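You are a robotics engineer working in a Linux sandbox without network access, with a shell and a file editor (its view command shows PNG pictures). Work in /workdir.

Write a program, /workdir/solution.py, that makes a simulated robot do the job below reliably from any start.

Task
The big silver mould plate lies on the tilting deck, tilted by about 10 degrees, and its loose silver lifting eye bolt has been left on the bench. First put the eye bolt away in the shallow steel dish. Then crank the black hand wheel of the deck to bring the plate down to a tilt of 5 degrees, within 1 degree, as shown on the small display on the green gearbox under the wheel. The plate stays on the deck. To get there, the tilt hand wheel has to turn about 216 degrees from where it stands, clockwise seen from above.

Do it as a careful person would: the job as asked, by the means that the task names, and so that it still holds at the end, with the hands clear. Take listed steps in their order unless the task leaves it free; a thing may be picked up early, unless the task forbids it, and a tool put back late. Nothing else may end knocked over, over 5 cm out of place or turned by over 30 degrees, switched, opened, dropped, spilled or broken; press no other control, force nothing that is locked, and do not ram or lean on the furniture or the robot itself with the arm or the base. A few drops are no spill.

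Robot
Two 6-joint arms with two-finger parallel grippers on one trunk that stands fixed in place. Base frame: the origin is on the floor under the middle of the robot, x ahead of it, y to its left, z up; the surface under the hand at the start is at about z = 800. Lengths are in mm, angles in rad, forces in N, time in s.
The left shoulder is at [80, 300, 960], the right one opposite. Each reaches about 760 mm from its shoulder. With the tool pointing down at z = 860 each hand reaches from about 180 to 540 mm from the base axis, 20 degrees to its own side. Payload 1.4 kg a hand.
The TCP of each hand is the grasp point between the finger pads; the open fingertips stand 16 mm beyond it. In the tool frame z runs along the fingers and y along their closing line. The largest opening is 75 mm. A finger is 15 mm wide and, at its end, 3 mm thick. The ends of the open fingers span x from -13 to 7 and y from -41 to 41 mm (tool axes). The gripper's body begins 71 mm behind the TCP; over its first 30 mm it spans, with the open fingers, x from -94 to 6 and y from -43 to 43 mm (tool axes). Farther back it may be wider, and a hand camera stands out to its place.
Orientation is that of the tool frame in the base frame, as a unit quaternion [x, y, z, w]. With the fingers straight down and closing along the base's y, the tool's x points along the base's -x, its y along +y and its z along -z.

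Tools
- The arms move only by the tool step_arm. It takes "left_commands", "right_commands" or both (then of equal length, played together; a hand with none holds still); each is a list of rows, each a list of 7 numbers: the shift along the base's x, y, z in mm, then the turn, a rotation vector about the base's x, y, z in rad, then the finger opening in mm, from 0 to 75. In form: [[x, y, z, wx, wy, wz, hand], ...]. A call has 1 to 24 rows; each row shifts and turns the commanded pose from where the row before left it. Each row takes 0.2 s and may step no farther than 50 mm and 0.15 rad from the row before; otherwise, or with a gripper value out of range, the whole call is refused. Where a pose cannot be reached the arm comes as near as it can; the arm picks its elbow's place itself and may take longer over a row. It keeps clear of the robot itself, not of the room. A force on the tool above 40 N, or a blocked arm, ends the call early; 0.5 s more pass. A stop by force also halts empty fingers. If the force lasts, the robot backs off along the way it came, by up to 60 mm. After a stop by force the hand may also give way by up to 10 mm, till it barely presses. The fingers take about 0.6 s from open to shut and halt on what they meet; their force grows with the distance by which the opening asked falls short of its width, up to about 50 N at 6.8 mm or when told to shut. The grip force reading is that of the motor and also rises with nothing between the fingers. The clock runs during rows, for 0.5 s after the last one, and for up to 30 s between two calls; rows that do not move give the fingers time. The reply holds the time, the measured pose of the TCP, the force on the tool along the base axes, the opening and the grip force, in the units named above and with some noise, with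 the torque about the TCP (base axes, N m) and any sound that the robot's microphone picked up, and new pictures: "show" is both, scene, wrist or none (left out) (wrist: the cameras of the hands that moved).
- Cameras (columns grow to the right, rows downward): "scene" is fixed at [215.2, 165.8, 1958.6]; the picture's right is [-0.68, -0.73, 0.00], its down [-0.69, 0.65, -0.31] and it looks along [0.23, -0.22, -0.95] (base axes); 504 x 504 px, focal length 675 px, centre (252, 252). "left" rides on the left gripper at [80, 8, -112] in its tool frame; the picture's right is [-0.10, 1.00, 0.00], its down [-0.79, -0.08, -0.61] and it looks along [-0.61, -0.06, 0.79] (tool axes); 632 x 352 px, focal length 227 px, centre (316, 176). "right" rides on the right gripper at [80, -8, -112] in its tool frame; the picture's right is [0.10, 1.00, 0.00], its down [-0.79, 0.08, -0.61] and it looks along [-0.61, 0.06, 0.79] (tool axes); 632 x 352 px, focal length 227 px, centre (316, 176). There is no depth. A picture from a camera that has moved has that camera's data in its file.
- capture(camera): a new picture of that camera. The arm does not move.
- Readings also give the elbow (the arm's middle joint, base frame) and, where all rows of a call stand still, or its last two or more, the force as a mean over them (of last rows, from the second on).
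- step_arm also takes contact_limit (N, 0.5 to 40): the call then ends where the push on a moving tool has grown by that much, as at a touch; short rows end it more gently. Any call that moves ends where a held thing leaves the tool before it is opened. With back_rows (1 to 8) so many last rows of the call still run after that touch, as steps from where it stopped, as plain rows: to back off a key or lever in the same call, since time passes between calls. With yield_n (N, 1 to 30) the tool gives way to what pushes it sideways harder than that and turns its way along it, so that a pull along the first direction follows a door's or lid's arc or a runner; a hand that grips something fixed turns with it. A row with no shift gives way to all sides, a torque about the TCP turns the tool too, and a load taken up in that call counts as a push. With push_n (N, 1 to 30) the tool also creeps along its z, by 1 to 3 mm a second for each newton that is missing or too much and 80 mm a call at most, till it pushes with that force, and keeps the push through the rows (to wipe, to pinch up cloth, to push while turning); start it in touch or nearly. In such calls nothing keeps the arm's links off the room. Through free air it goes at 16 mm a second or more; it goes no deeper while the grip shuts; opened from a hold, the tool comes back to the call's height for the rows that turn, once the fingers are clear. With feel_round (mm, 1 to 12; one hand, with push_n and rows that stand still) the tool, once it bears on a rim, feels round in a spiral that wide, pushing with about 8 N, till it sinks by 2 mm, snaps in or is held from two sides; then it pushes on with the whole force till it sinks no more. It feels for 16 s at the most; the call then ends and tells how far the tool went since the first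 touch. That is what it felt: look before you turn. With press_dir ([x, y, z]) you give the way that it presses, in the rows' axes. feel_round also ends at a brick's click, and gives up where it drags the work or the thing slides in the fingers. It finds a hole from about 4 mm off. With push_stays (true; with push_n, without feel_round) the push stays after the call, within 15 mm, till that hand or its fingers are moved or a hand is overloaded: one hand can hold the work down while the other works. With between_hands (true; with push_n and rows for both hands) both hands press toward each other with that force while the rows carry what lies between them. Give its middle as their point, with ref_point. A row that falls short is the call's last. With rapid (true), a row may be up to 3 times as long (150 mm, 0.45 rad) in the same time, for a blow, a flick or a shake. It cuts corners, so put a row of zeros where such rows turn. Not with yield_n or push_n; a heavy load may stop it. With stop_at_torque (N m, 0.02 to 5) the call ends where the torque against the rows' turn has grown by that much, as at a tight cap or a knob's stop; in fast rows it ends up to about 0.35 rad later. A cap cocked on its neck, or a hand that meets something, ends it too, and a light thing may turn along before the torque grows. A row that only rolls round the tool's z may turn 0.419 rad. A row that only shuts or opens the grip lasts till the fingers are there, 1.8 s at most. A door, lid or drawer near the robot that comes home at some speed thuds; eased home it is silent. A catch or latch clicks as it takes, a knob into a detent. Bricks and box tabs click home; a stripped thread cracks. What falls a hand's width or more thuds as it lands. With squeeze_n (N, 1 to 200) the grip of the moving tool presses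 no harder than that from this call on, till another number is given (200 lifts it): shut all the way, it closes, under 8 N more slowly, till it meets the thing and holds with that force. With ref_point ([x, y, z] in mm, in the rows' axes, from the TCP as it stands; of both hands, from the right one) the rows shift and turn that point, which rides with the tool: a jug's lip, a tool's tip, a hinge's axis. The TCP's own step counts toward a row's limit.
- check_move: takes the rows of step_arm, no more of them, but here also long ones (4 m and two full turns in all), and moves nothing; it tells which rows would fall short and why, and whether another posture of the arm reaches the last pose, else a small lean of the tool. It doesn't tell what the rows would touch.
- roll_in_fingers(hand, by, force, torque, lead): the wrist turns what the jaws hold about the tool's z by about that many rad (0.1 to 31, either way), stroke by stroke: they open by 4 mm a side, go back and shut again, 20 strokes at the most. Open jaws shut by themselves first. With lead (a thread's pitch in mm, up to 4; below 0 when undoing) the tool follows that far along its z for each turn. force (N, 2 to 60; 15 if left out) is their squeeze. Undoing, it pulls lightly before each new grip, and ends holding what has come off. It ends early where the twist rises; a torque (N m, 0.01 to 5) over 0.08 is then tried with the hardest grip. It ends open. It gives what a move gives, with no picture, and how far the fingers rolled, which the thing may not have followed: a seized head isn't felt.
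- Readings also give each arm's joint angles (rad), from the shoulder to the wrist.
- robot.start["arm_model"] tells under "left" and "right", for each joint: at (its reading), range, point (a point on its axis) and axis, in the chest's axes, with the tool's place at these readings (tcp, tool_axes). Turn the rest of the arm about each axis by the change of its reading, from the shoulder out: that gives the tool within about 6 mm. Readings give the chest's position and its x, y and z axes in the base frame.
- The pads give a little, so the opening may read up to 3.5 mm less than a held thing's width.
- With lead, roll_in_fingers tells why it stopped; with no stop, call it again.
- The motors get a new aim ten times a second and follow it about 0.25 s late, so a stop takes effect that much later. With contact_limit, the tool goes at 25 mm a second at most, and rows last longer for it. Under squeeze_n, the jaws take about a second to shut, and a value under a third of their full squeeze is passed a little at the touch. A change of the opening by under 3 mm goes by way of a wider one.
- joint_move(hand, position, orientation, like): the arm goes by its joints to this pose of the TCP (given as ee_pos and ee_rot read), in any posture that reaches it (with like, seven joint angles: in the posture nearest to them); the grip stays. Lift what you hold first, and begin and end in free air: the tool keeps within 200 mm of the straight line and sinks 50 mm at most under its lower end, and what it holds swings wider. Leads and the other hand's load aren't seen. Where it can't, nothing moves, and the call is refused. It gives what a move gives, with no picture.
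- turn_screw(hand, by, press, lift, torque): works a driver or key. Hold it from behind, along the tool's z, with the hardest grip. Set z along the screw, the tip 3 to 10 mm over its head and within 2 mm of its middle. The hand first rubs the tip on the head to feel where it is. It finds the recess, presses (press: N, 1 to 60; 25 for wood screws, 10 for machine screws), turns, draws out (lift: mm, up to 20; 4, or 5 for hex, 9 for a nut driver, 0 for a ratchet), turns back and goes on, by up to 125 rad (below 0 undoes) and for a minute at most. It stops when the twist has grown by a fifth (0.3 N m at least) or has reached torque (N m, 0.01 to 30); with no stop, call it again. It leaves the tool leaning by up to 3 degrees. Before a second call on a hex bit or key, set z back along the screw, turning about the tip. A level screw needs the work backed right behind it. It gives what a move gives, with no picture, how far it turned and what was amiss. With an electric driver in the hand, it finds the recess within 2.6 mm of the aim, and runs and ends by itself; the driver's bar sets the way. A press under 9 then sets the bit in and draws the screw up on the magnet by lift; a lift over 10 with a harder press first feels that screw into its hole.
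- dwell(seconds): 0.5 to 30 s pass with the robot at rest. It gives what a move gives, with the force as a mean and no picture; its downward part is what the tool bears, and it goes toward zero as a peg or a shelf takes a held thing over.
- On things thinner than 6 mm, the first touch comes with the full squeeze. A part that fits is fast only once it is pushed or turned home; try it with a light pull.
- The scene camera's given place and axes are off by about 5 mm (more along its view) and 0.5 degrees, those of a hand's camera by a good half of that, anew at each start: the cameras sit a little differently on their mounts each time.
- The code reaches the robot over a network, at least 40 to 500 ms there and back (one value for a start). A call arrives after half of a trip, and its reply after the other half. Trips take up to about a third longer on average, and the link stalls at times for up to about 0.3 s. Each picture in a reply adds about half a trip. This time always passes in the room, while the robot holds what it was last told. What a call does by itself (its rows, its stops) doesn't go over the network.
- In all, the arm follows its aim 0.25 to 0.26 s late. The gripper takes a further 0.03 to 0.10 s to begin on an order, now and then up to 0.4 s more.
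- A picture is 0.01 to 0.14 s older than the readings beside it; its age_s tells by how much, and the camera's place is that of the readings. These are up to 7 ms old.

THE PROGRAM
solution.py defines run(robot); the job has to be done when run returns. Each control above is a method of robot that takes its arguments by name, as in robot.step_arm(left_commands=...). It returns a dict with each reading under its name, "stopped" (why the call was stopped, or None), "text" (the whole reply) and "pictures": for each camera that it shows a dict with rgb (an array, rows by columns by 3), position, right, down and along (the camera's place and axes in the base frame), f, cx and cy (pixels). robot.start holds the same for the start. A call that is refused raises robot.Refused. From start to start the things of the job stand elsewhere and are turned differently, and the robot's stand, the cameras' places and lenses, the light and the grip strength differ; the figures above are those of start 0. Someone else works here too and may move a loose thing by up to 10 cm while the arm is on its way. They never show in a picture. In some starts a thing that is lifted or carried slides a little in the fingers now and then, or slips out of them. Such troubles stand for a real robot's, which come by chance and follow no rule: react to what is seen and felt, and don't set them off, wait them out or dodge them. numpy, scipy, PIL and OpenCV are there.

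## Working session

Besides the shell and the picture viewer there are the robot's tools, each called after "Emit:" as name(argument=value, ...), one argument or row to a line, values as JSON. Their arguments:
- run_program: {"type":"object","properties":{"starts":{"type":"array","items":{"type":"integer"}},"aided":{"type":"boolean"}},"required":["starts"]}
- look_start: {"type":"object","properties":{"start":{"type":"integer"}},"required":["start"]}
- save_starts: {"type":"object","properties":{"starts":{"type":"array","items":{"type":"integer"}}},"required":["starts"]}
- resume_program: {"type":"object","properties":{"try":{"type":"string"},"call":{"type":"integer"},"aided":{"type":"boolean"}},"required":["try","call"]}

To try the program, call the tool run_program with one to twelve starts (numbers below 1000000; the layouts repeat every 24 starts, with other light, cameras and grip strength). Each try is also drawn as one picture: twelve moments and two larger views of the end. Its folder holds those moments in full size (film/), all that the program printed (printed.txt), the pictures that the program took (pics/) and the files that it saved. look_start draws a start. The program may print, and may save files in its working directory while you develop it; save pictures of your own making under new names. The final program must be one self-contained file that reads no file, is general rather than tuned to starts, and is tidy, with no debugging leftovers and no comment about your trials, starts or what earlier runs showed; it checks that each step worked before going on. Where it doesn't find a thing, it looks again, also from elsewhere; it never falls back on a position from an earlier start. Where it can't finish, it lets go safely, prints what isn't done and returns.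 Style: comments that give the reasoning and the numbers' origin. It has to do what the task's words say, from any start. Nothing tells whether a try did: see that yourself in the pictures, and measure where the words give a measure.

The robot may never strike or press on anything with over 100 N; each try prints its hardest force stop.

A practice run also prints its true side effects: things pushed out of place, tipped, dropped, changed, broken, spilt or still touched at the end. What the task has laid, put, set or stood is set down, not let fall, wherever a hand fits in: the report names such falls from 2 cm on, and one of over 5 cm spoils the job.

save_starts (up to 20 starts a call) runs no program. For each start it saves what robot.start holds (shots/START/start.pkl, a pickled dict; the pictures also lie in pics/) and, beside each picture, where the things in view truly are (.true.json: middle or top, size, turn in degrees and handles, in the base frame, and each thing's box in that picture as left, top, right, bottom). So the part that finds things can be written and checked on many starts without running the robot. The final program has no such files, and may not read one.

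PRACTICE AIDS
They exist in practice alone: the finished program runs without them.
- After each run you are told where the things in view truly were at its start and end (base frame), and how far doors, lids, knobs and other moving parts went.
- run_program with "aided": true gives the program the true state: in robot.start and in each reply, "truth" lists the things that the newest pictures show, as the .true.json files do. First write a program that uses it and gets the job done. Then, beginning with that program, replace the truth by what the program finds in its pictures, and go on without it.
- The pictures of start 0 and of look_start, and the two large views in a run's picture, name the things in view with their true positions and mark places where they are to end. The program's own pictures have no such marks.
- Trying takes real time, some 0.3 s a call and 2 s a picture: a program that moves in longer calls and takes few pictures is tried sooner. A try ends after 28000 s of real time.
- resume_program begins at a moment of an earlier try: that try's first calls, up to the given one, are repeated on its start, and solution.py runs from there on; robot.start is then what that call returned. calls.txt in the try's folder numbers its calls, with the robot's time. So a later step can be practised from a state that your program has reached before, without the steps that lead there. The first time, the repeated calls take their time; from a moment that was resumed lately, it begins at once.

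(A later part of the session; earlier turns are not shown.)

Emit:
run_program(
  starts=[100,101,102,103,104,105,106,107,108,109,110,111],
)

```text
start 100: the program ran to its end; ended at 175 s after 113 calls; force stops 0; side effects: none; picture: runs/039_start100/film.png
truly, at the start (base frame, mm): eye bolt middle [329.0, -8.0, 804.0], turned 30.0 degrees; steel parts dish middle [396.0, -162.0, 821.0], turned -86.0 degrees; tilt hand wheel middle [546.0, 55.0, 1021.0], turned to 455.7 degrees (shut 0.0, open 2160.0); tilting deck middle [769.0, 530.0, 889.0], turned to 9.5 degrees (shut 0.0, open 45.0)
truly, at the end (base frame, mm): eye bolt middle [463.0, -211.0, 818.0], turned 31.0 degrees; steel parts dish middle [455.0, -207.0, 821.0], turned -85.0 degrees; tilt hand wheel middle [549.0, 74.0, 1021.0], turned to 247.4 degrees (shut 0.0, open 2160.0)
truly, parts that move: tilt hand wheel turns from 0 (shut) to 2160 (open) degrees: 455.7 at the start, 247.4 to 455.7 on the way, 247.4 at the end; tilting deck turns from 0 (shut) to 45 (open) degrees: 9.5 at the start, 9.5 to 9.5 on the way, 9.5 at the end
The eye bolt lies in the dish.
The display shows 5.2 degrees.

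start 101: the program ran to its end; ended at 130 s after 101 calls; force stops 0; side effects: none; picture: runs/039_start101/film.png
truly, at the start (base frame, mm): eye bolt middle [266.0, 21.0, 804.0], turned -127.0 degrees; steel parts dish middle [438.0, -22.0, 821.0], turned -13.0 degrees; tilt hand wheel middle [546.0, 105.0, 1021.0], turned to 455.7 degrees (shut 0.0, open 2160.0)
truly, at the end (base frame, mm): eye bolt middle [439.0, -37.0, 818.0], turned -122.0 degrees; steel parts dish middle [438.0, -22.0, 821.0], turned -13.0 degrees; tilt hand wheel middle [550.0, 124.0, 1021.0], turned to 239.7 degrees (shut 0.0, open 2160.0)
truly, parts that move: tilt hand wheel turns from 0 (shut) to 2160 (open) degrees: 455.7 at the start, 239.7 to 455.7 on the way, 239.7 at the end
The eye bolt lies in the dish.
The display shows 5.0 degrees.

start 102: the program ran to its end; ended at 141 s after 109 calls; force stops 0; side effects: none; picture: runs/039_start102/film.png
truly, at the start (base frame, mm): eye bolt middle [282.0, -63.0, 804.0], turned -4.0 degrees; steel parts dish middle [425.0, -65.0, 821.0], turned 95.0 degrees; tilt hand wheel middle [596.0, 55.0, 1021.0], turned to 455.7 degrees (shut 0.0, open 2160.0)
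truly, at the end (base frame, mm): eye bolt middle [441.0, -53.0, 818.0], turned 14.0 degrees; steel parts dish middle [425.0, -65.0, 821.0], turned 95.0 degrees; tilt hand wheel middle [600.0, 74.0, 1021.0], turned to 240.0 degrees (shut 0.0, open 2160.0)
truly, parts that move: tilt hand wheel turns from 0 (shut) to 2160 (open) degrees: 455.7 at the start, 240 to 455.7 on the way, 240 at the end
The eye bolt lies in the dish.
The display shows 5.0 degrees.

start 103: the program ran to its end; ended at 158 s after 124 calls; force stops 0; side effects: none; picture: runs/039_start103/film.png
truly, at the start (base frame, mm): eye bolt middle [354.0, -32.0, 804.0], turned -74.0 degrees; steel parts dish middle [534.0, -201.0, 821.0], turned 120.0 degrees; tilt hand wheel middle [596.0, 55.0, 1021.0], turned to 455.7 degrees (shut 0.0, open 2160.0)
truly, at the end (base frame, mm): eye bolt middle [537.0, -206.0, 818.0], turned -123.0 degrees; steel parts dish middle [534.0, -201.0, 821.0], turned 120.0 degrees; tilt hand wheel middle [600.0, 74.0, 1021.0], turned to 238.7 degrees (shut 0.0, open 2160.0)
truly, parts that move: tilt hand wheel turns from 0 (shut) to 2160 (open) degrees: 455.7 at the start, 238.7 to 455.7 on the way, 238.7 at the end
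The eye bolt lies in the dish.
The display shows 5.0 degrees.

start 104: the program ran to its end; ended at 144 s after 106 calls; force stops 0; side effects: none; picture: runs/039_start104/film.png
truly, at the start (base frame, mm): eye bolt middle [346.0, -24.0, 804.0], turned 90.0 degrees; steel parts dish middle [556.0, -80.0, 821.0], turned 129.0 degrees; tilt hand wheel middle [596.0, 55.0, 1021.0], turned to 455.7 degrees (shut 0.0, open 2160.0)
truly, at the end (base frame, mm): eye bolt middle [556.0, -85.0, 818.0], turned 27.0 degrees; steel parts dish middle [556.0, -80.0, 821.0], turned 130.0 degrees; tilt hand wheel middle [600.0, 74.0, 1021.0], turned to 238.8 degrees (shut 0.0, open 2160.0)
truly, parts that move: tilt hand wheel turns from 0 (shut) to 2160 (open) degrees: 455.7 at the start, 238.8 to 455.7 on the way, 238.8 at the end
The eye bolt lies in the dish.
The display shows 5.0 degrees.

start 105: the program ran to its end; ended at 135 s after 107 calls; force stops 0; side effects: none; picture: runs/039_start105/film.png
truly, at the start (base frame, mm): eye bolt middle [283.0, -70.0, 804.0], turned -164.0 degrees; steel parts dish middle [563.0, -183.0, 821.0], turned -171.0 degrees; tilt hand wheel middle [596.0, 55.0, 1021.0], turned to 455.7 degrees (shut 0.0, open 2160.0)
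truly, at the end (base frame, mm): eye bolt middle [573.0, -187.0, 818.0], turned -170.0 degrees; steel parts dish middle [563.0, -183.0, 821.0], turned -171.0 degrees; tilt hand wheel middle [600.0, 74.0, 1021.0], turned to 243.4 degrees (shut 0.0, open 2160.0)
truly, parts that move: tilt hand wheel turns from 0 (shut) to 2160 (open) degrees: 455.7 at the start, 243.4 to 455.7 on the way, 243.4 at the end
The eye bolt lies in the dish.
The display shows 5.1 degrees.

start 106: the program ran to its end; ended at 152 s after 97 calls; force stops 0; side effects: none; picture: runs/039_start106/film.png
truly, at the start (base frame, mm): eye bolt middle [282.0, -114.0, 804.0], turned -162.0 degrees; steel parts dish middle [458.0, -195.0, 821.0], turned -76.0 degrees; tilt hand wheel middle [546.0, 5.0, 1021.0], turned to 455.7 degrees (shut 0.0, open 2160.0); tilting deck middle [769.0, 480.0, 889.0], turned to 9.5 degrees (shut 0.0, open 45.0); mould plate middle [775.0, 484.0, 993.0], turned -90.0 degrees
truly, at the end (base frame, mm): eye bolt middle [466.0, -195.0, 818.0], turned -168.0 degrees; steel parts dish middle [458.0, -195.0, 821.0], turned -76.0 degrees; tilt hand wheel middle [550.0, 24.0, 1021.0], turned to 239.1 degrees (shut 0.0, open 2160.0)
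truly, parts that move: tilt hand wheel turns from 0 (shut) to 2160 (open) degrees: 455.7 at the start, 239.1 to 455.7 on the way, 239.1 at the end; tilting deck turns from 0 (shut) to 45 (open) degrees: 9.5 at the start, 9.5 to 9.5 on the way, 9.5 at the end
The eye bolt lies in the dish.
The display shows 5.0 degrees.

start 107: the program ran to its end; ended at 178 s after 110 calls; force stops 0; side effects: none; picture: runs/039_start107/film.png
truly, at the start (base frame, mm): eye bolt middle [329.0, -96.0, 804.0], turned 26.0 degrees; steel parts dish middle [486.0, -135.0, 821.0], turned -70.0 degrees; tilt hand wheel middle [596.0, 55.0, 1021.0], turned to 455.7 degrees (shut 0.0, open 2160.0)
truly, at the end (base frame, mm): eye bolt middle [496.0, -125.0, 818.0], turned 22.0 degrees; steel parts dish middle [486.0, -135.0, 821.0], turned -70.0 degrees; tilt hand wheel middle [600.0, 74.0, 1021.0], turned to 238.6 degrees (shut 0.0, open 2160.0)
truly, parts that move: tilt hand wheel turns from 0 (shut) to 2160 (open) degrees: 455.7 at the start, 238.6 to 455.7 on the way, 238.6 at the end
The eye bolt lies in the dish.
The display shows 5.0 degrees.

start 108: the program ran to its end; ended at 150 s after 94 calls; force stops 0; side effects: none; picture: runs/039_start108/film.png
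truly, at the start (base frame, mm): eye bolt middle [286.0, -110.0, 804.0], turned -169.0 degrees; steel parts dish middle [455.0, -107.0, 821.0], turned 103.0 degrees; tilt hand wheel middle [596.0, 5.0, 1021.0], turned to 455.7 degrees (shut 0.0, open 2160.0)
truly, at the end (base frame, mm): eye bolt middle [460.0, -111.0, 818.0], turned -154.0 degrees; steel parts dish middle [455.0, -107.0, 821.0], turned 103.0 degrees; tilt hand wheel middle [600.0, 24.0, 1021.0], turned to 240.7 degrees (shut 0.0, open 2160.0)
truly, parts that move: tilt hand wheel turns from 0 (shut) to 2160 (open) degrees: 455.7 at the start, 240.7 to 455.7 on the way, 240.7 at the end
The right arm stopped in row 1 (right hand): the held thing left the tool; the commanded pose is now the measured one.
The eye bolt lies in the dish.
The display shows 5.0 degrees.

start 109: the program ran to its end; ended at 167 s after 117 calls; force stops 0; side effects: none; picture: runs/039_start109/film.png
truly, at the start (base frame, mm): eye bolt middle [354.0, -190.0, 804.0], turned -119.0 degrees; steel parts dish middle [520.0, -290.0, 821.0], turned -133.0 degrees; tilt hand wheel middle [596.0, 5.0, 1021.0], turned to 455.7 degrees (shut 0.0, open 2160.0)
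truly, at the end (base frame, mm): eye bolt middle [524.0, -293.0, 818.0], turned -135.0 degrees; steel parts dish middle [520.0, -290.0, 821.0], turned -133.0 degrees; tilt hand wheel middle [600.0, 24.0, 1021.0], turned to 239.8 degrees (shut 0.0, open 2160.0)
truly, parts that move: tilt hand wheel turns from 0 (shut) to 2160 (open) degrees: 455.7 at the start, 239.8 to 455.7 on the way, 239.8 at the end
The eye bolt lies in the dish.
The display shows 5.0 degrees.

start 110: the program ran to its end; ended at 142 s after 102 calls; force stops 0; side effects: none; picture: runs/039_start110/film.png
truly, at the start (base frame, mm): eye bolt middle [280.0, 60.0, 804.0], turned -81.0 degrees; steel parts dish middle [549.0, -151.0, 821.0], turned 120.0 degrees; tilt hand wheel middle [596.0, 105.0, 1021.0], turned to 455.7 degrees (shut 0.0, open 2160.0)
truly, at the end (base frame, mm): eye bolt middle [549.0, -157.0, 818.0], turned -119.0 degrees; steel parts dish middle [549.0, -151.0, 821.0], turned 120.0 degrees; tilt hand wheel middle [600.0, 124.0, 1021.0], turned to 239.6 degrees (shut 0.0, open 2160.0)
truly, parts that move: tilt hand wheel turns from 0 (shut) to 2160 (open) degrees: 455.7 at the start, 239.6 to 455.7 on the way, 239.6 at the end
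The eye bolt lies in the dish.
The display shows 5.0 degrees.

start 111: the program ran to its end; ended at 157 s after 90 calls; force stops 0; side effects: none; picture: runs/039_start111/film.png
truly, at the start (base frame, mm): eye bolt middle [265.0, -78.0, 804.0], turned -17.0 degrees; steel parts dish middle [490.0, -159.0, 821.0], turned -29.0 degrees; tilt hand wheel middle [546.0, 5.0, 1021.0], turned to 455.7 degrees (shut 0.0, open 2160.0); tilting deck middle [769.0, 480.0, 889.0], turned to 9.5 degrees (shut 0.0, open 45.0); mould plate middle [775.0, 484.0, 993.0], turned -90.0 degrees
truly, at the end (base frame, mm): eye bolt middle [493.0, -158.0, 818.0], turned -6.0 degrees; steel parts dish middle [490.0, -159.0, 821.0], turned -29.0 degrees; tilt hand wheel middle [550.0, 24.0, 1021.0], turned to 240.0 degrees (shut 0.0, open 2160.0)
truly, parts that move: tilt hand wheel turns from 0 (shut) to 2160 (open) degrees: 455.7 at the start, 240 to 455.7 on the way, 240 at the end; tilting deck turns from 0 (shut) to 45 (open) degrees: 9.5 at the start, 9.5 to 9.5 on the way, 9.5 at the end
The eye bolt lies in the dish.
The display shows 5.0 degrees.
```

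View /workdir/runs/039_start108/film.png

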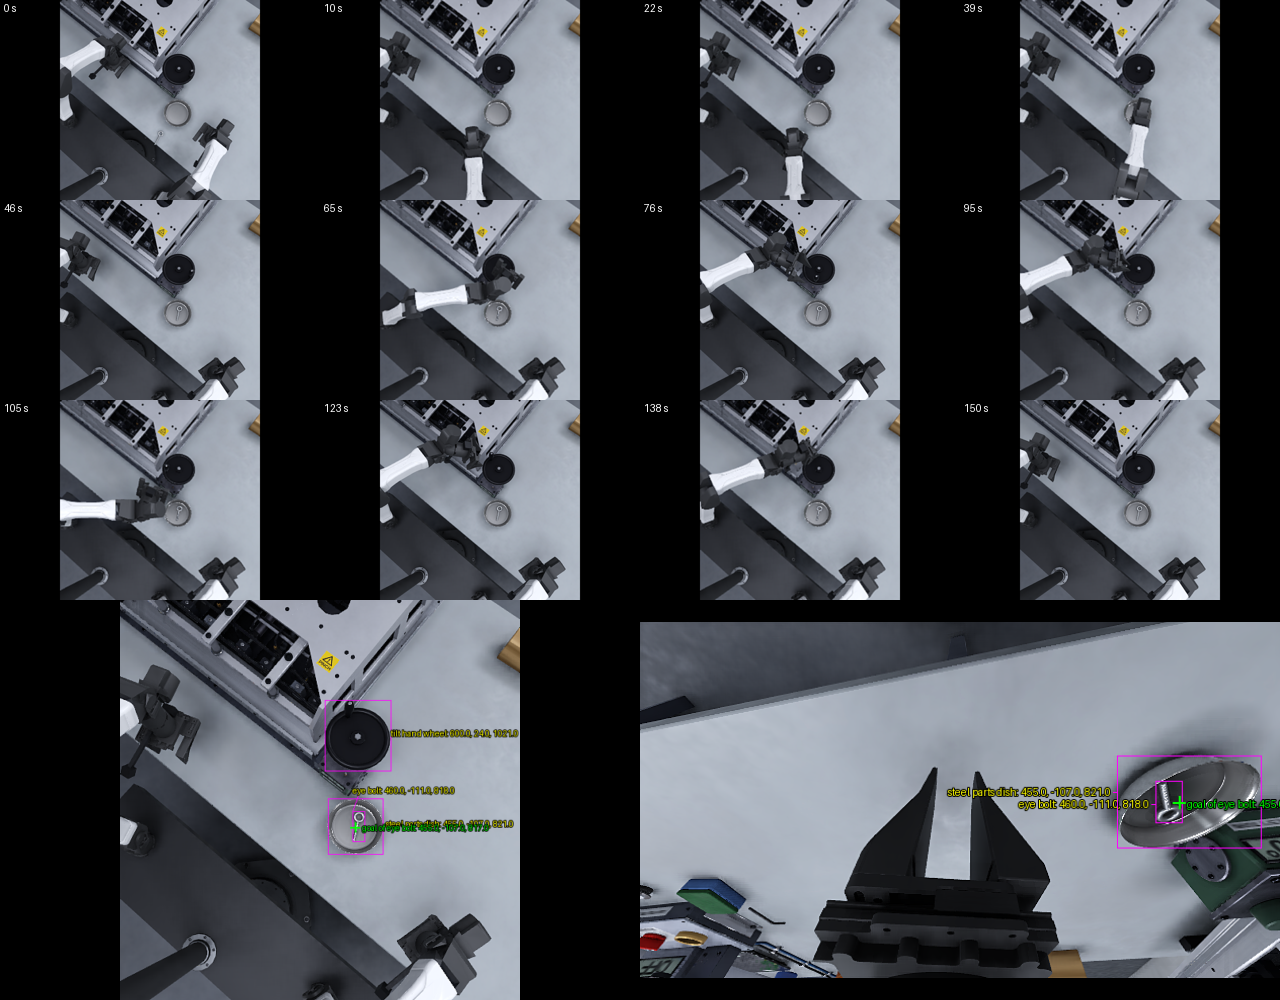

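View /workdir/runs/039_start100/film.png

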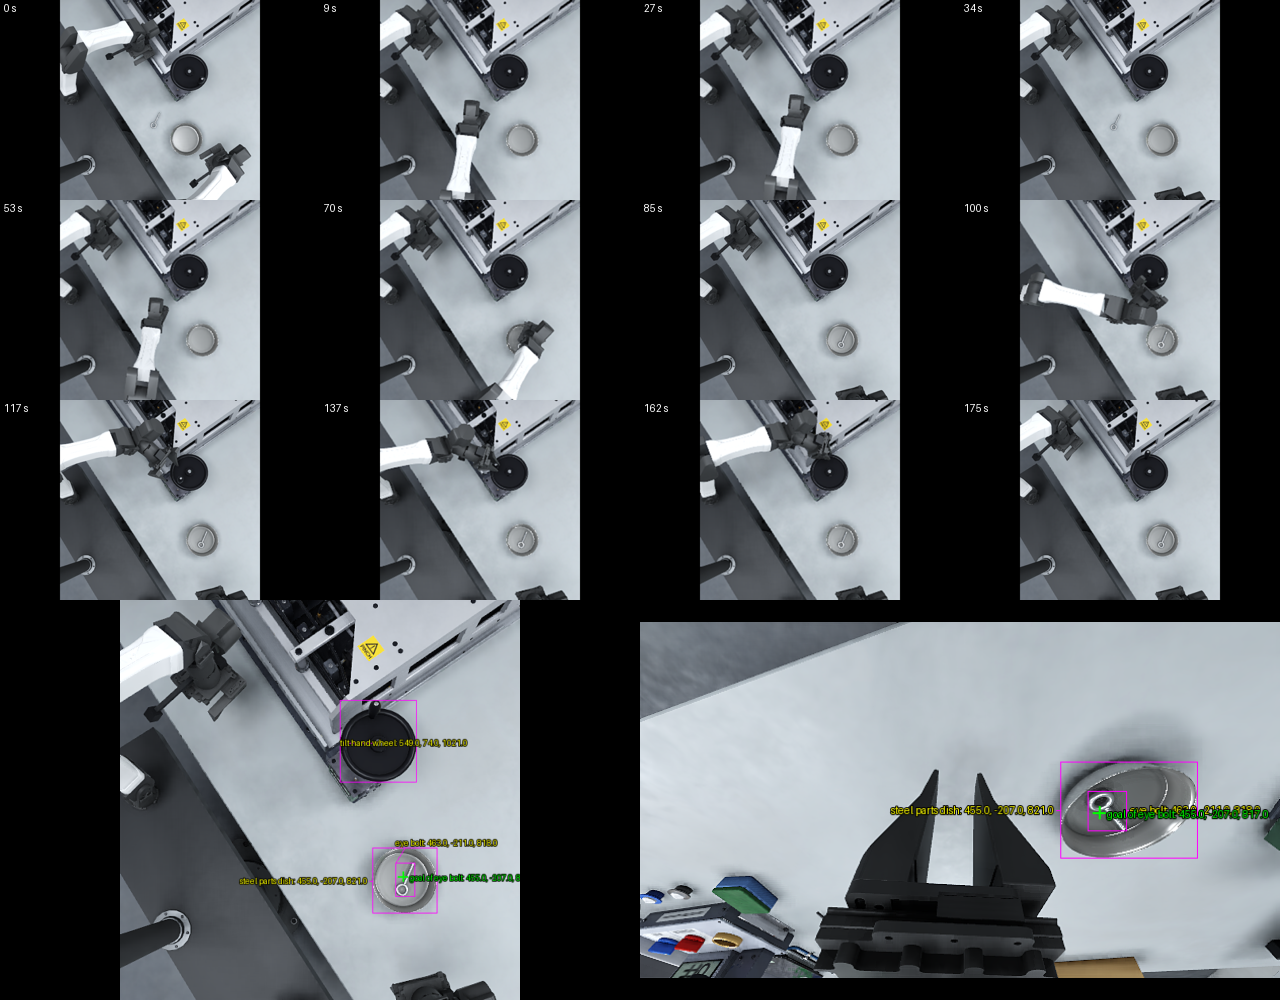

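```bash
cd /workdir && for d in runs/039_*; do echo $d $(ls $d/pics/*.png | sed 's/.*_//; s/.png//' | cut -c1 | tr -d '\n'); done; sed -n 15,50p runs/039_start108/calls.txt | tr '\n' ';'; ls runs/039_start108/pics | grep png | tr '\n' ' '
```

```text
runs/039_start100 lrsssrrrsrrrrsslllsllsllsls
runs/039_start101 lrsssrrrrrrrsslllsllsllsls
runs/039_start102 lrsssrrrrrrrrrsslllsllsllsls
runs/039_start103 lrsssrrrrrsrrrrrsslllsllsllsls
runs/039_start104 lrsssrrrrrrrsslllsllsllsls
runs/039_start105 lrsssrrrrrsslllsllsllsls
runs/039_start106 lrsssrrrrrrsslllsllsrrsls
runs/039_start107 lrsssrrrrrsslllsllsllsllssls
runs/039_start108 lrsssrrrrrsslllsllsllsllsls
runs/039_start109 lrsssrrrrrsslllsrrsrrsrrsllsls
runs/039_start110 lrsssrrrrrsslllsllsllssls
runs/039_start111 lrsssrrrrsslllsllsrrssls
15 16.9 s step_arm;16 17.8 s step_arm;17 18.8 s step_arm;18 19.7 s step_arm;19 19.9 s capture;20 22.3 s step_arm;21 24.1 s step_arm;22 25.0 s step_arm;23 26.2 s step_arm;24 27.3 s step_arm;25 28.5 s step_arm;26 28.7 s capture;27 30.2 s step_arm;28 31.2 s step_arm;29 31.4 s capture;30 32.9 s step_arm;31 33.8 s step_arm;32 34.8 s step_arm;33 35.7 s step_arm;34 36.8 s step_arm;35 37.7 s step_arm;36 38.7 s step_arm;37 39.8 s step_arm;38 41.4 s step_arm;39 42.7 s step_arm;40 45.6 s step_arm;41 45.9 s capture;42 47.1 s capture;43 50.9 s step_arm;44 51.2 s capture;45 56.6 s step_arm;46 56.8 s capture;47 60.2 s step_arm;48 61.1 s step_arm;49 61.4 s capture;50 64.7 s step_arm;000_left.png 000_right.png 000_scene.png 003_scene.png 004_scene.png 007_right.png 011_right.png 021_right.png 030_right.png 033_right.png 048_scene.png 049_scene.png 051_left.png 054_left.png 057_left.png 066_scene.png 069_left.png 071_left.png 080_scene.png 083_left.png 085_left.png 094_scene.png 096_left.png 100_left.png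 108_scene.png 110_left.png 112_scene.png 
```

Emit:
run_program(
  starts=[112,113,114,115,116,117,118,119,120,121,122,123],
)

```text
start 112: the program ran to its end; ended at 279 s after 174 calls; force stops 0; side effects: none; picture: runs/040_start112/film.png
truly, at the start (base frame, mm): eye bolt middle [301.0, -89.0, 804.0], turned 113.0 degrees; steel parts dish middle [460.0, -197.0, 821.0], turned -25.0 degrees; tilt hand wheel middle [596.0, 5.0, 1021.0], turned to 455.7 degrees (shut 0.0, open 2160.0)
truly, at the end (base frame, mm): eye bolt middle [476.0, -209.0, 818.0], turned 82.0 degrees; steel parts dish middle [471.0, -203.0, 821.0], turned -16.0 degrees; tilt hand wheel middle [600.0, 24.0, 1021.0], turned to 240.8 degrees (shut 0.0, open 2160.0)
truly, parts that move: tilt hand wheel turns from 0 (shut) to 2160 (open) degrees: 455.7 at the start, 240.8 to 455.7 on the way, 240.8 at the end
The right arm stopped in row 2 (right hand): the held thing left the tool; the commanded pose is now the measured one.
The right arm stopped in row 2 (right hand): the held thing left the tool; the commanded pose is now the measured one.
The eye bolt lies in the dish.
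The display shows 5.0 degrees.

start 113: the program ran to its end; ended at 135 s after 99 calls; force stops 0; side effects: none; picture: runs/040_start113/film.png
truly, at the start (base frame, mm): eye bolt middle [385.0, 49.0, 804.0], turned -64.0 degrees; steel parts dish middle [399.0, -129.0, 821.0], turned -107.0 degrees; tilt hand wheel middle [596.0, 105.0, 1021.0], turned to 455.7 degrees (shut 0.0, open 2160.0)
truly, at the end (base frame, mm): eye bolt middle [401.0, -132.0, 818.0], turned -85.0 degrees; steel parts dish middle [399.0, -129.0, 821.0], turned -107.0 degrees; tilt hand wheel middle [600.0, 124.0, 1021.0], turned to 239.0 degrees (shut 0.0, open 2160.0)
truly, parts that move: tilt hand wheel turns from 0 (shut) to 2160 (open) degrees: 455.7 at the start, 239 to 455.7 on the way, 239 at the end
The eye bolt lies in the dish.
The display shows 5.0 degrees.

start 114: the program ran to its end; ended at 145 s after 110 calls; force stops 0; side effects: none; picture: runs/040_start114/film.png
truly, at the start (base frame, mm): eye bolt middle [382.0, -160.0, 804.0], turned 142.0 degrees; steel parts dish middle [547.0, -115.0, 821.0], turned -170.0 degrees; tilt hand wheel middle [546.0, 5.0, 1021.0], turned to 455.7 degrees (shut 0.0, open 2160.0); tilting deck middle [769.0, 480.0, 889.0], turned to 9.5 degrees (shut 0.0, open 45.0); mould plate middle [775.0, 484.0, 993.0], turned -90.0 degrees
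truly, at the end (base frame, mm): eye bolt middle [549.0, -128.0, 818.0], turned -160.0 degrees; steel parts dish middle [547.0, -115.0, 821.0], turned -170.0 degrees; tilt hand wheel middle [550.0, 24.0, 1021.0], turned to 238.1 degrees (shut 0.0, open 2160.0)
truly, parts that move: tilt hand wheel turns from 0 (shut) to 2160 (open) degrees: 455.7 at the start, 238.1 to 455.7 on the way, 238.1 at the end; tilting deck turns from 0 (shut) to 45 (open) degrees: 9.5 at the start, 9.5 to 9.5 on the way, 9.5 at the end
The eye bolt lies in the dish.
The display shows 5.0 degrees.

start 115: the program ran to its end; ended at 158 s after 101 calls; force stops 0; side effects: none; picture: runs/040_start115/film.png
truly, at the start (base frame, mm): eye bolt middle [340.0, -47.0, 804.0], turned -4.0 degrees; steel parts dish middle [380.0, -219.0, 821.0], turned -18.0 degrees; tilt hand wheel middle [596.0, 5.0, 1021.0], turned to 455.7 degrees (shut 0.0, open 2160.0)
truly, at the end (base frame, mm): eye bolt middle [392.0, -220.0, 818.0], turned -9.0 degrees; steel parts dish middle [380.0, -219.0, 821.0], turned -18.0 degrees; tilt hand wheel middle [600.0, 24.0, 1021.0], turned to 240.4 degrees (shut 0.0, open 2160.0)
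truly, parts that move: tilt hand wheel turns from 0 (shut) to 2160 (open) degrees: 455.7 at the start, 240.4 to 455.7 on the way, 240.4 at the end
The eye bolt lies in the dish.
The display shows 5.0 degrees.

start 116: the program ran to its end; ended at 156 s after 110 calls; force stops 0; side effects: none; picture: runs/040_start116/film.png
truly, at the start (base frame, mm): eye bolt middle [281.0, -106.0, 804.0], turned 118.0 degrees; steel parts dish middle [429.0, -69.0, 821.0], turned -161.0 degrees; tilt hand wheel middle [596.0, 5.0, 1021.0], turned to 455.7 degrees (shut 0.0, open 2160.0)
truly, at the end (base frame, mm): eye bolt middle [430.0, -79.0, 818.0], turned 98.0 degrees; steel parts dish middle [429.0, -69.0, 821.0], turned -160.0 degrees; tilt hand wheel middle [600.0, 24.0, 1021.0], turned to 239.6 degrees (shut 0.0, open 2160.0)
truly, parts that move: tilt hand wheel turns from 0 (shut) to 2160 (open) degrees: 455.7 at the start, 239.6 to 455.7 on the way, 239.6 at the end
The eye bolt lies in the dish.
The display shows 5.0 degrees.

start 117: the program ran to its end; ended at 150 s after 103 calls; force stops 0; side effects: eye bolt was let fall 4 cm into its place; picture: runs/040_start117/film.png
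truly, at the start (base frame, mm): eye bolt middle [353.0, 28.0, 804.0], turned -156.0 degrees; steel parts dish middle [362.0, -132.0, 821.0], turned -50.0 degrees; tilt hand wheel middle [546.0, 105.0, 1021.0], turned to 455.7 degrees (shut 0.0, open 2160.0)
truly, at the end (base frame, mm): eye bolt middle [358.0, -135.0, 818.0], turned -172.0 degrees; steel parts dish middle [362.0, -132.0, 821.0], turned -50.0 degrees; tilt hand wheel middle [550.0, 124.0, 1021.0], turned to 243.3 degrees (shut 0.0, open 2160.0)
truly, parts that move: tilt hand wheel turns from 0 (shut) to 2160 (open) degrees: 455.7 at the start, 243.3 to 455.7 on the way, 243.3 at the end
The eye bolt lies in the dish.
The display shows 5.1 degrees.

start 118: the program ran to its end; ended at 216 s after 137 calls; force stops 0; side effects: none; picture: runs/040_start118/film.png
truly, at the start (base frame, mm): eye bolt middle [340.0, -45.0, 804.0], turned -140.0 degrees; steel parts dish middle [548.0, -304.0, 821.0], turned 81.0 degrees; tilt hand wheel middle [646.0, 5.0, 1021.0], turned to 455.7 degrees (shut 0.0, open 2160.0)
truly, at the end (base frame, mm): eye bolt middle [550.0, -319.0, 818.0], turned -137.0 degrees; steel parts dish middle [548.0, -304.0, 821.0], turned 81.0 degrees; tilt hand wheel middle [650.0, 24.0, 1021.0], turned to 238.6 degrees (shut 0.0, open 2160.0)
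truly, parts that move: tilt hand wheel turns from 0 (shut) to 2160 (open) degrees: 455.7 at the start, 238.6 to 455.7 on the way, 238.6 at the end
The eye bolt lies in the dish.
The display shows 5.0 degrees.

start 119: the program ran to its end; ended at 129 s after 94 calls; force stops 0; side effects: none; picture: runs/040_start119/film.png
truly, at the start (base frame, mm): eye bolt middle [330.0, -16.0, 804.0], turned -118.0 degrees; steel parts dish middle [522.0, -225.0, 821.0], turned 142.0 degrees; tilt hand wheel middle [546.0, 105.0, 1021.0], turned to 455.7 degrees (shut 0.0, open 2160.0)
truly, at the end (base frame, mm): eye bolt middle [525.0, -237.0, 818.0], turned -105.0 degrees; steel parts dish middle [522.0, -225.0, 821.0], turned 142.0 degrees; tilt hand wheel middle [550.0, 124.0, 1021.0], turned to 240.4 degrees (shut 0.0, open 2160.0)
truly, parts that move: tilt hand wheel turns from 0 (shut) to 2160 (open) degrees: 455.7 at the start, 240.4 to 455.7 on the way, 240.4 at the end
The eye bolt lies in the dish.
The display shows 5.0 degrees.

start 120: the program ran to its end; ended at 170 s after 127 calls; force stops 0; side effects: none; picture: runs/040_start120/film.png
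truly, at the start (base frame, mm): eye bolt middle [334.0, -109.0, 804.0], turned -83.0 degrees; steel parts dish middle [587.0, -233.0, 821.0], turned -14.0 degrees; tilt hand wheel middle [546.0, 55.0, 1021.0], turned to 455.7 degrees (shut 0.0, open 2160.0); tilting deck middle [769.0, 530.0, 889.0], turned to 9.5 degrees (shut 0.0, open 45.0)
truly, at the end (base frame, mm): eye bolt middle [594.0, -233.0, 818.0], turned -129.0 degrees; steel parts dish middle [587.0, -233.0, 821.0], turned -14.0 degrees; tilt hand wheel middle [550.0, 74.0, 1021.0], turned to 239.6 degrees (shut 0.0, open 2160.0)
truly, parts that move: tilt hand wheel turns from 0 (shut) to 2160 (open) degrees: 455.7 at the start, 239.6 to 455.7 on the way, 239.6 at the end; tilting deck turns from 0 (shut) to 45 (open) degrees: 9.5 at the start, 9.5 to 9.5 on the way, 9.5 at the end
The eye bolt lies in the dish.
The display shows 5.0 degrees.

start 121: the program ran to its end; ended at 215 s after 141 calls; force stops 0; side effects: none; picture: runs/040_start121/film.png
truly, at the start (base frame, mm): eye bolt middle [459.0, -53.0, 804.0], turned 143.0 degrees; steel parts dish middle [564.0, -268.0, 821.0], turned -161.0 degrees; tilt hand wheel middle [596.0, 55.0, 1021.0], turned to 455.7 degrees (shut 0.0, open 2160.0)
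truly, at the end (base frame, mm): eye bolt middle [557.0, -262.0, 818.0], turned 141.0 degrees; steel parts dish middle [564.0, -268.0, 821.0], turned -161.0 degrees; tilt hand wheel middle [600.0, 74.0, 1021.0], turned to 238.8 degrees (shut 0.0, open 2160.0)
truly, parts that move: tilt hand wheel turns from 0 (shut) to 2160 (open) degrees: 455.7 at the start, 238.8 to 455.7 on the way, 238.8 at the end
The eye bolt lies in the dish.
The display shows 5.0 degrees.

start 122: the program ran to its end; ended at 124 s after 95 calls; force stops 0; side effects: none; picture: runs/040_start122/film.png
truly, at the start (base frame, mm): eye bolt middle [326.0, -104.0, 804.0], turned 1.0 degrees; steel parts dish middle [556.0, -65.0, 821.0], turned 79.0 degrees; tilt hand wheel middle [596.0, 55.0, 1021.0], turned to 455.7 degrees (shut 0.0, open 2160.0)
truly, at the end (base frame, mm): eye bolt middle [562.0, -74.0, 818.0], turned 19.0 degrees; steel parts dish middle [556.0, -65.0, 821.0], turned 79.0 degrees; tilt hand wheel middle [600.0, 74.0, 1021.0], turned to 240.5 degrees (shut 0.0, open 2160.0)
truly, parts that move: tilt hand wheel turns from 0 (shut) to 2160 (open) degrees: 455.7 at the start, 240.5 to 455.7 on the way, 240.5 at the end
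The eye bolt lies in the dish.
The display shows 5.0 degrees.

start 123: the program ran to its end; ended at 179 s after 133 calls; force stops 0; side effects: none; picture: runs/040_start123/film.png
truly, at the start (base frame, mm): eye bolt middle [273.0, 19.0, 804.0], turned 146.0 degrees; steel parts dish middle [573.0, -127.0, 821.0], turned 78.0 degrees; tilt hand wheel middle [546.0, 105.0, 1021.0], turned to 455.7 degrees (shut 0.0, open 2160.0)
truly, at the end (base frame, mm): eye bolt middle [576.0, -115.0, 818.0], turned 158.0 degrees; steel parts dish middle [573.0, -127.0, 821.0], turned 78.0 degrees; tilt hand wheel middle [550.0, 124.0, 1021.0], turned to 240.0 degrees (shut 0.0, open 2160.0)
truly, parts that move: tilt hand wheel turns from 0 (shut) to 2160 (open) degrees: 455.7 at the start, 240 to 455.7 on the way, 240 at the end
The right arm stopped in row 3 (right hand): the held thing left the tool; the commanded pose is now the measured one.
The eye bolt lies in the dish.
The display shows 5.0 degrees.
```

```bash
cd /workdir && python3 - <<'E'
import glob,numpy as np
from PIL import Image,ImageDraw
ds=sorted(glob.glob('runs/039_*'))+sorted(glob.glob('runs/040_*'))
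W,H=260,170
M=Image.new('RGB',(W*6,H*4)); N=Image.new('RGB',(252*6,252*4))
for i,d in enumerate(ds):
    im=Image.open(sorted(glob.glob(d+'/pics/*_left.png'))[-1]).convert('RGB').crop((186,0,446,170))
    ImageDraw.Draw(im).text((3,3),d[-3:],fill=(255,255,0)); M.paste(im,(W*(i%6),H*(i//6)))
    im=Image.open(sorted(glob.glob(d+'/pics/*_scene.png'))[-1]).convert('RGB').crop((80,80,424,424)).resize((252,252),Image.LANCZOS)
    ImageDraw.Draw(im).text((3,3),d[-3:],fill=(255,255,0)); N.paste(im,(252*(i%6),252*(i//6)))
M.save('view/displays.png'); N.save('view/ends.png')
for d in ds: print(d, ''.join(p.split('_')[-1][0] for p in sorted(glob.glob(d+'/pics/*.png'))))
E
```

```text
runs/039_start100 lrsssrrrsrrrrsslllsllsllsls
runs/039_start101 lrsssrrrrrrrsslllsllsllsls
runs/039_start102 lrsssrrrrrrrrrsslllsllsllsls
runs/039_start103 lrsssrrrrrsrrrrrsslllsllsllsls
runs/039_start104 lrsssrrrrrrrsslllsllsllsls
runs/039_start105 lrsssrrrrrsslllsllsllsls
runs/039_start106 lrsssrrrrrrsslllsllsrrsls
runs/039_start107 lrsssrrrrrsslllsllsllsllssls
runs/039_start108 lrsssrrrrrsslllsllsllsllsls
runs/039_start109 lrsssrrrrrsslllsrrsrrsrrsllsls
runs/039_start110 lrsssrrrrrsslllsllsllssls
runs/039_start111 lrsssrrrrsslllsllsrrssls
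runs/040_start112 lrsssrrrrrrsrsrrrsrrrrrsslllsllsllsllsls
runs/040_start113 lrsssrrrrrsslllsllsllsls
runs/040_start114 lrsssrrrrrsslllsllsllsllsls
runs/040_start115 lrsssrrrrrsslllsllsllsllsls
runs/040_start116 lrsssrrrrrsslllsllsllsllssls
runs/040_start117 lrsssrrrsrrrrsslllsllsllsls
runs/040_start118 lrsssrrrsrrrrrsslrrsrrsrrsllsls
runs/040_start119 lrsssrrrrrrsslllsllsllsls
runs/040_start120 lrsssrrrsrrrrsslllsllsllsllsls
runs/040_start121 lrsssrrrsrrrrrrsslllsllsllsllsls
runs/040_start122 lrsssrrrrrsslllsllsllsls
runs/040_start123 lrsssrrrsrrrrrrsslllsllsllsls
```

View /workdir/view/displays.png

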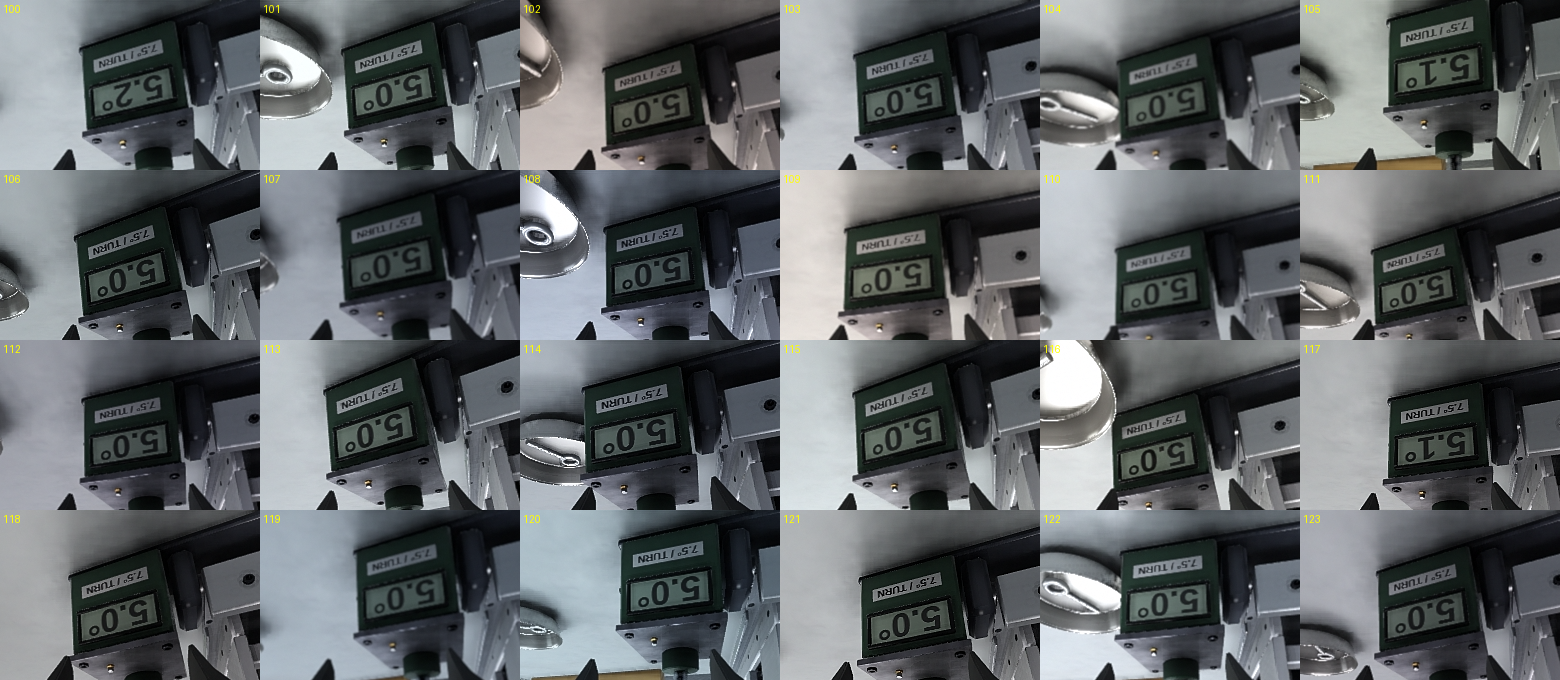

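View /workdir/view/ends.png

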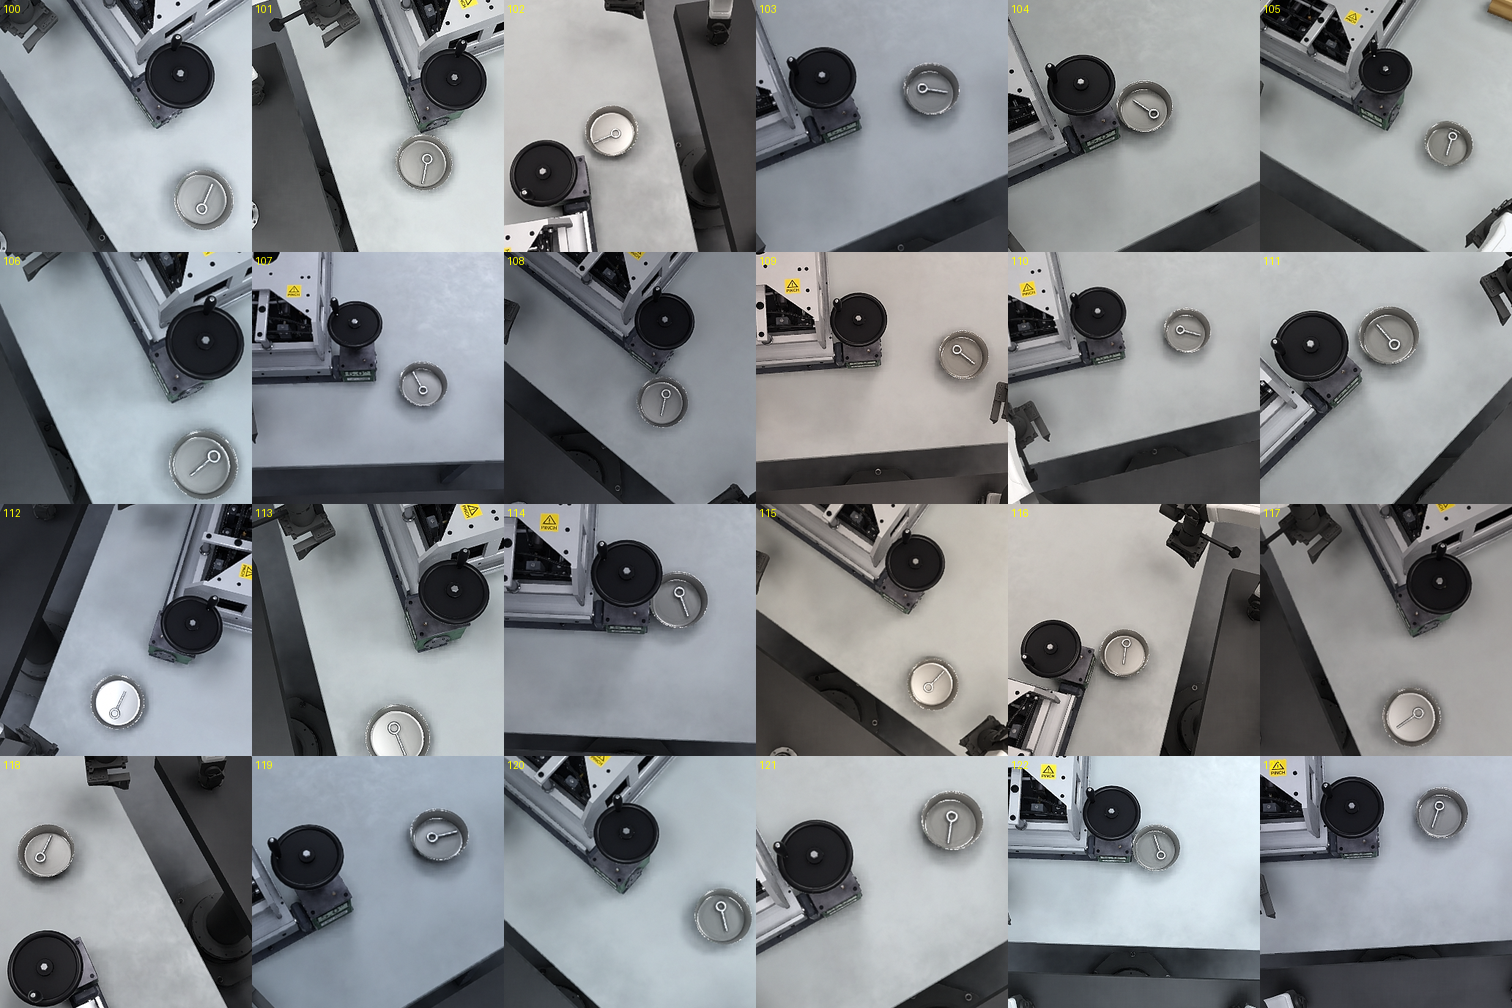

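View /workdir/runs/040_start117/film.png

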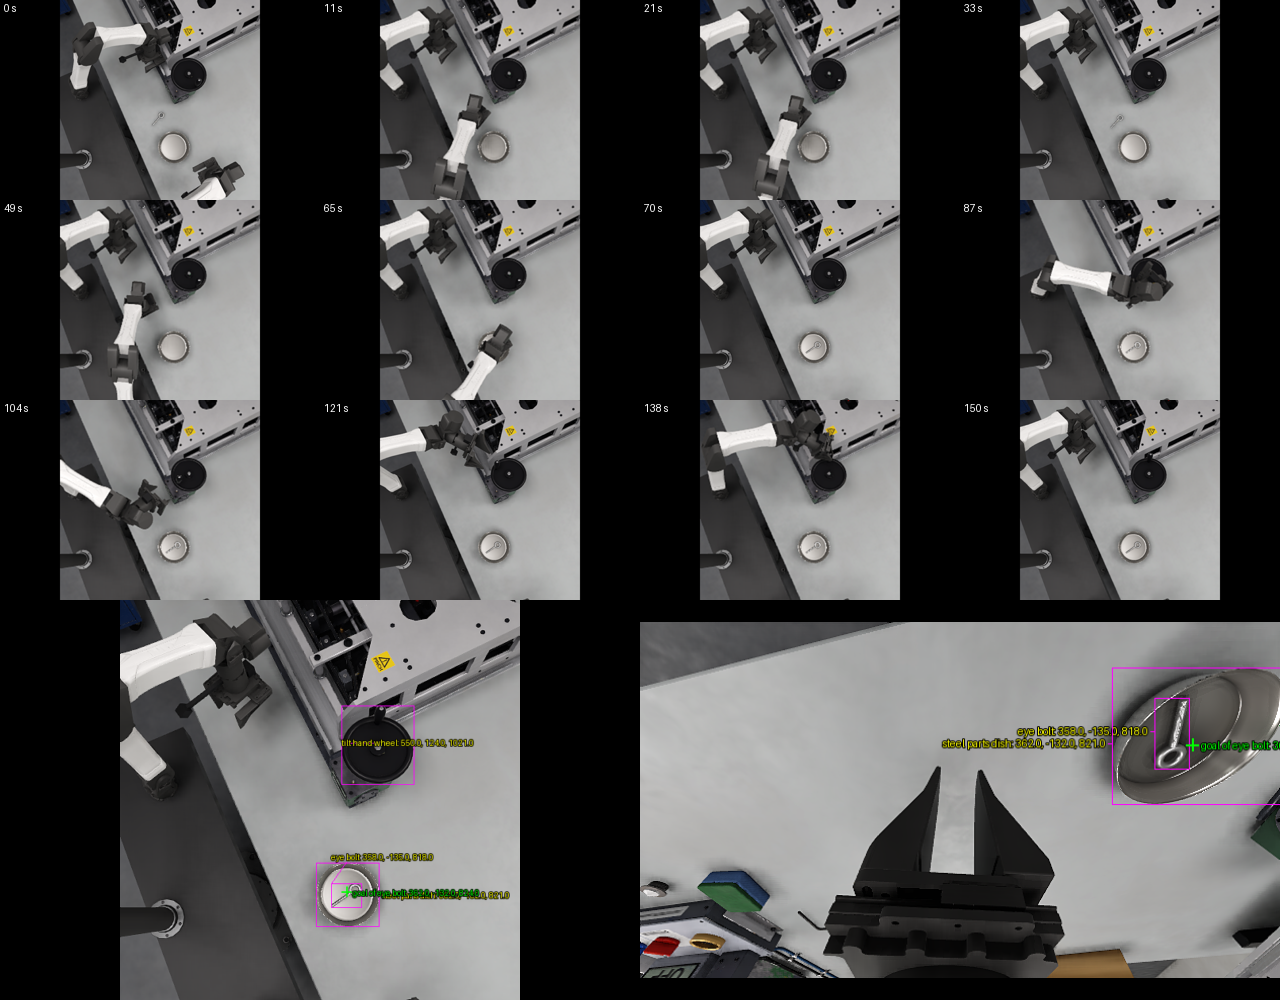

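```bash
cd /workdir && sed -n 1,56p runs/040_start117/calls.txt | tr '\n' ';'; ls runs/040_start117/pics | grep png | tr '\n' ' '
```

```text
1 1.6 s step_arm;2 3.3 s step_arm;3 3.5 s capture;4 3.9 s capture;5 5.2 s check_move;6 8.5 s step_arm;7 8.7 s capture;8 10.8 s step_arm;9 11.7 s step_arm;10 11.8 s capture;11 13.4 s step_arm;12 14.2 s step_arm;13 15.1 s step_arm;14 15.9 s step_arm;15 16.8 s step_arm;16 17.6 s step_arm;17 18.5 s step_arm;18 19.4 s step_arm;19 20.2 s step_arm;20 21.1 s step_arm;21 21.9 s step_arm;22 22.8 s step_arm;23 23.0 s capture;24 25.1 s step_arm;25 26.6 s step_arm;26 28.1 s step_arm;27 29.4 s step_arm;28 33.1 s step_arm;29 33.2 s capture;30 34.3 s check_move;31 37.6 s step_arm;32 37.8 s capture;33 38.8 s check_move;34 39.0 s check_move;35 40.5 s step_arm;36 40.9 s capture;37 43.2 s step_arm;38 44.1 s step_arm;39 44.2 s capture;40 46.0 s step_arm;41 46.8 s step_arm;42 47.7 s step_arm;43 48.6 s step_arm;44 49.4 s step_arm;45 50.3 s step_arm;46 51.2 s step_arm;47 52.1 s step_arm;48 53.0 s step_arm;49 53.8 s step_arm;50 54.7 s step_arm;51 54.8 s capture;52 56.9 s step_arm;53 58.4 s step_arm;54 59.2 s step_arm;55 60.1 s step_arm;56 61.5 s step_arm;000_left.png 000_right.png 000_scene.png 003_scene.png 004_scene.png 007_right.png 011_right.png 026_right.png 034_scene.png 037_right.png 042_right.png 046_right.png 060_right.png 075_scene.png 076_scene.png 078_left.png 081_left.png 083_left.png 092_scene.png 095_left.png 097_left.png 106_scene.png 108_left.png 111_left.png 119_scene.png 121_left.png 123_scene.png 
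```

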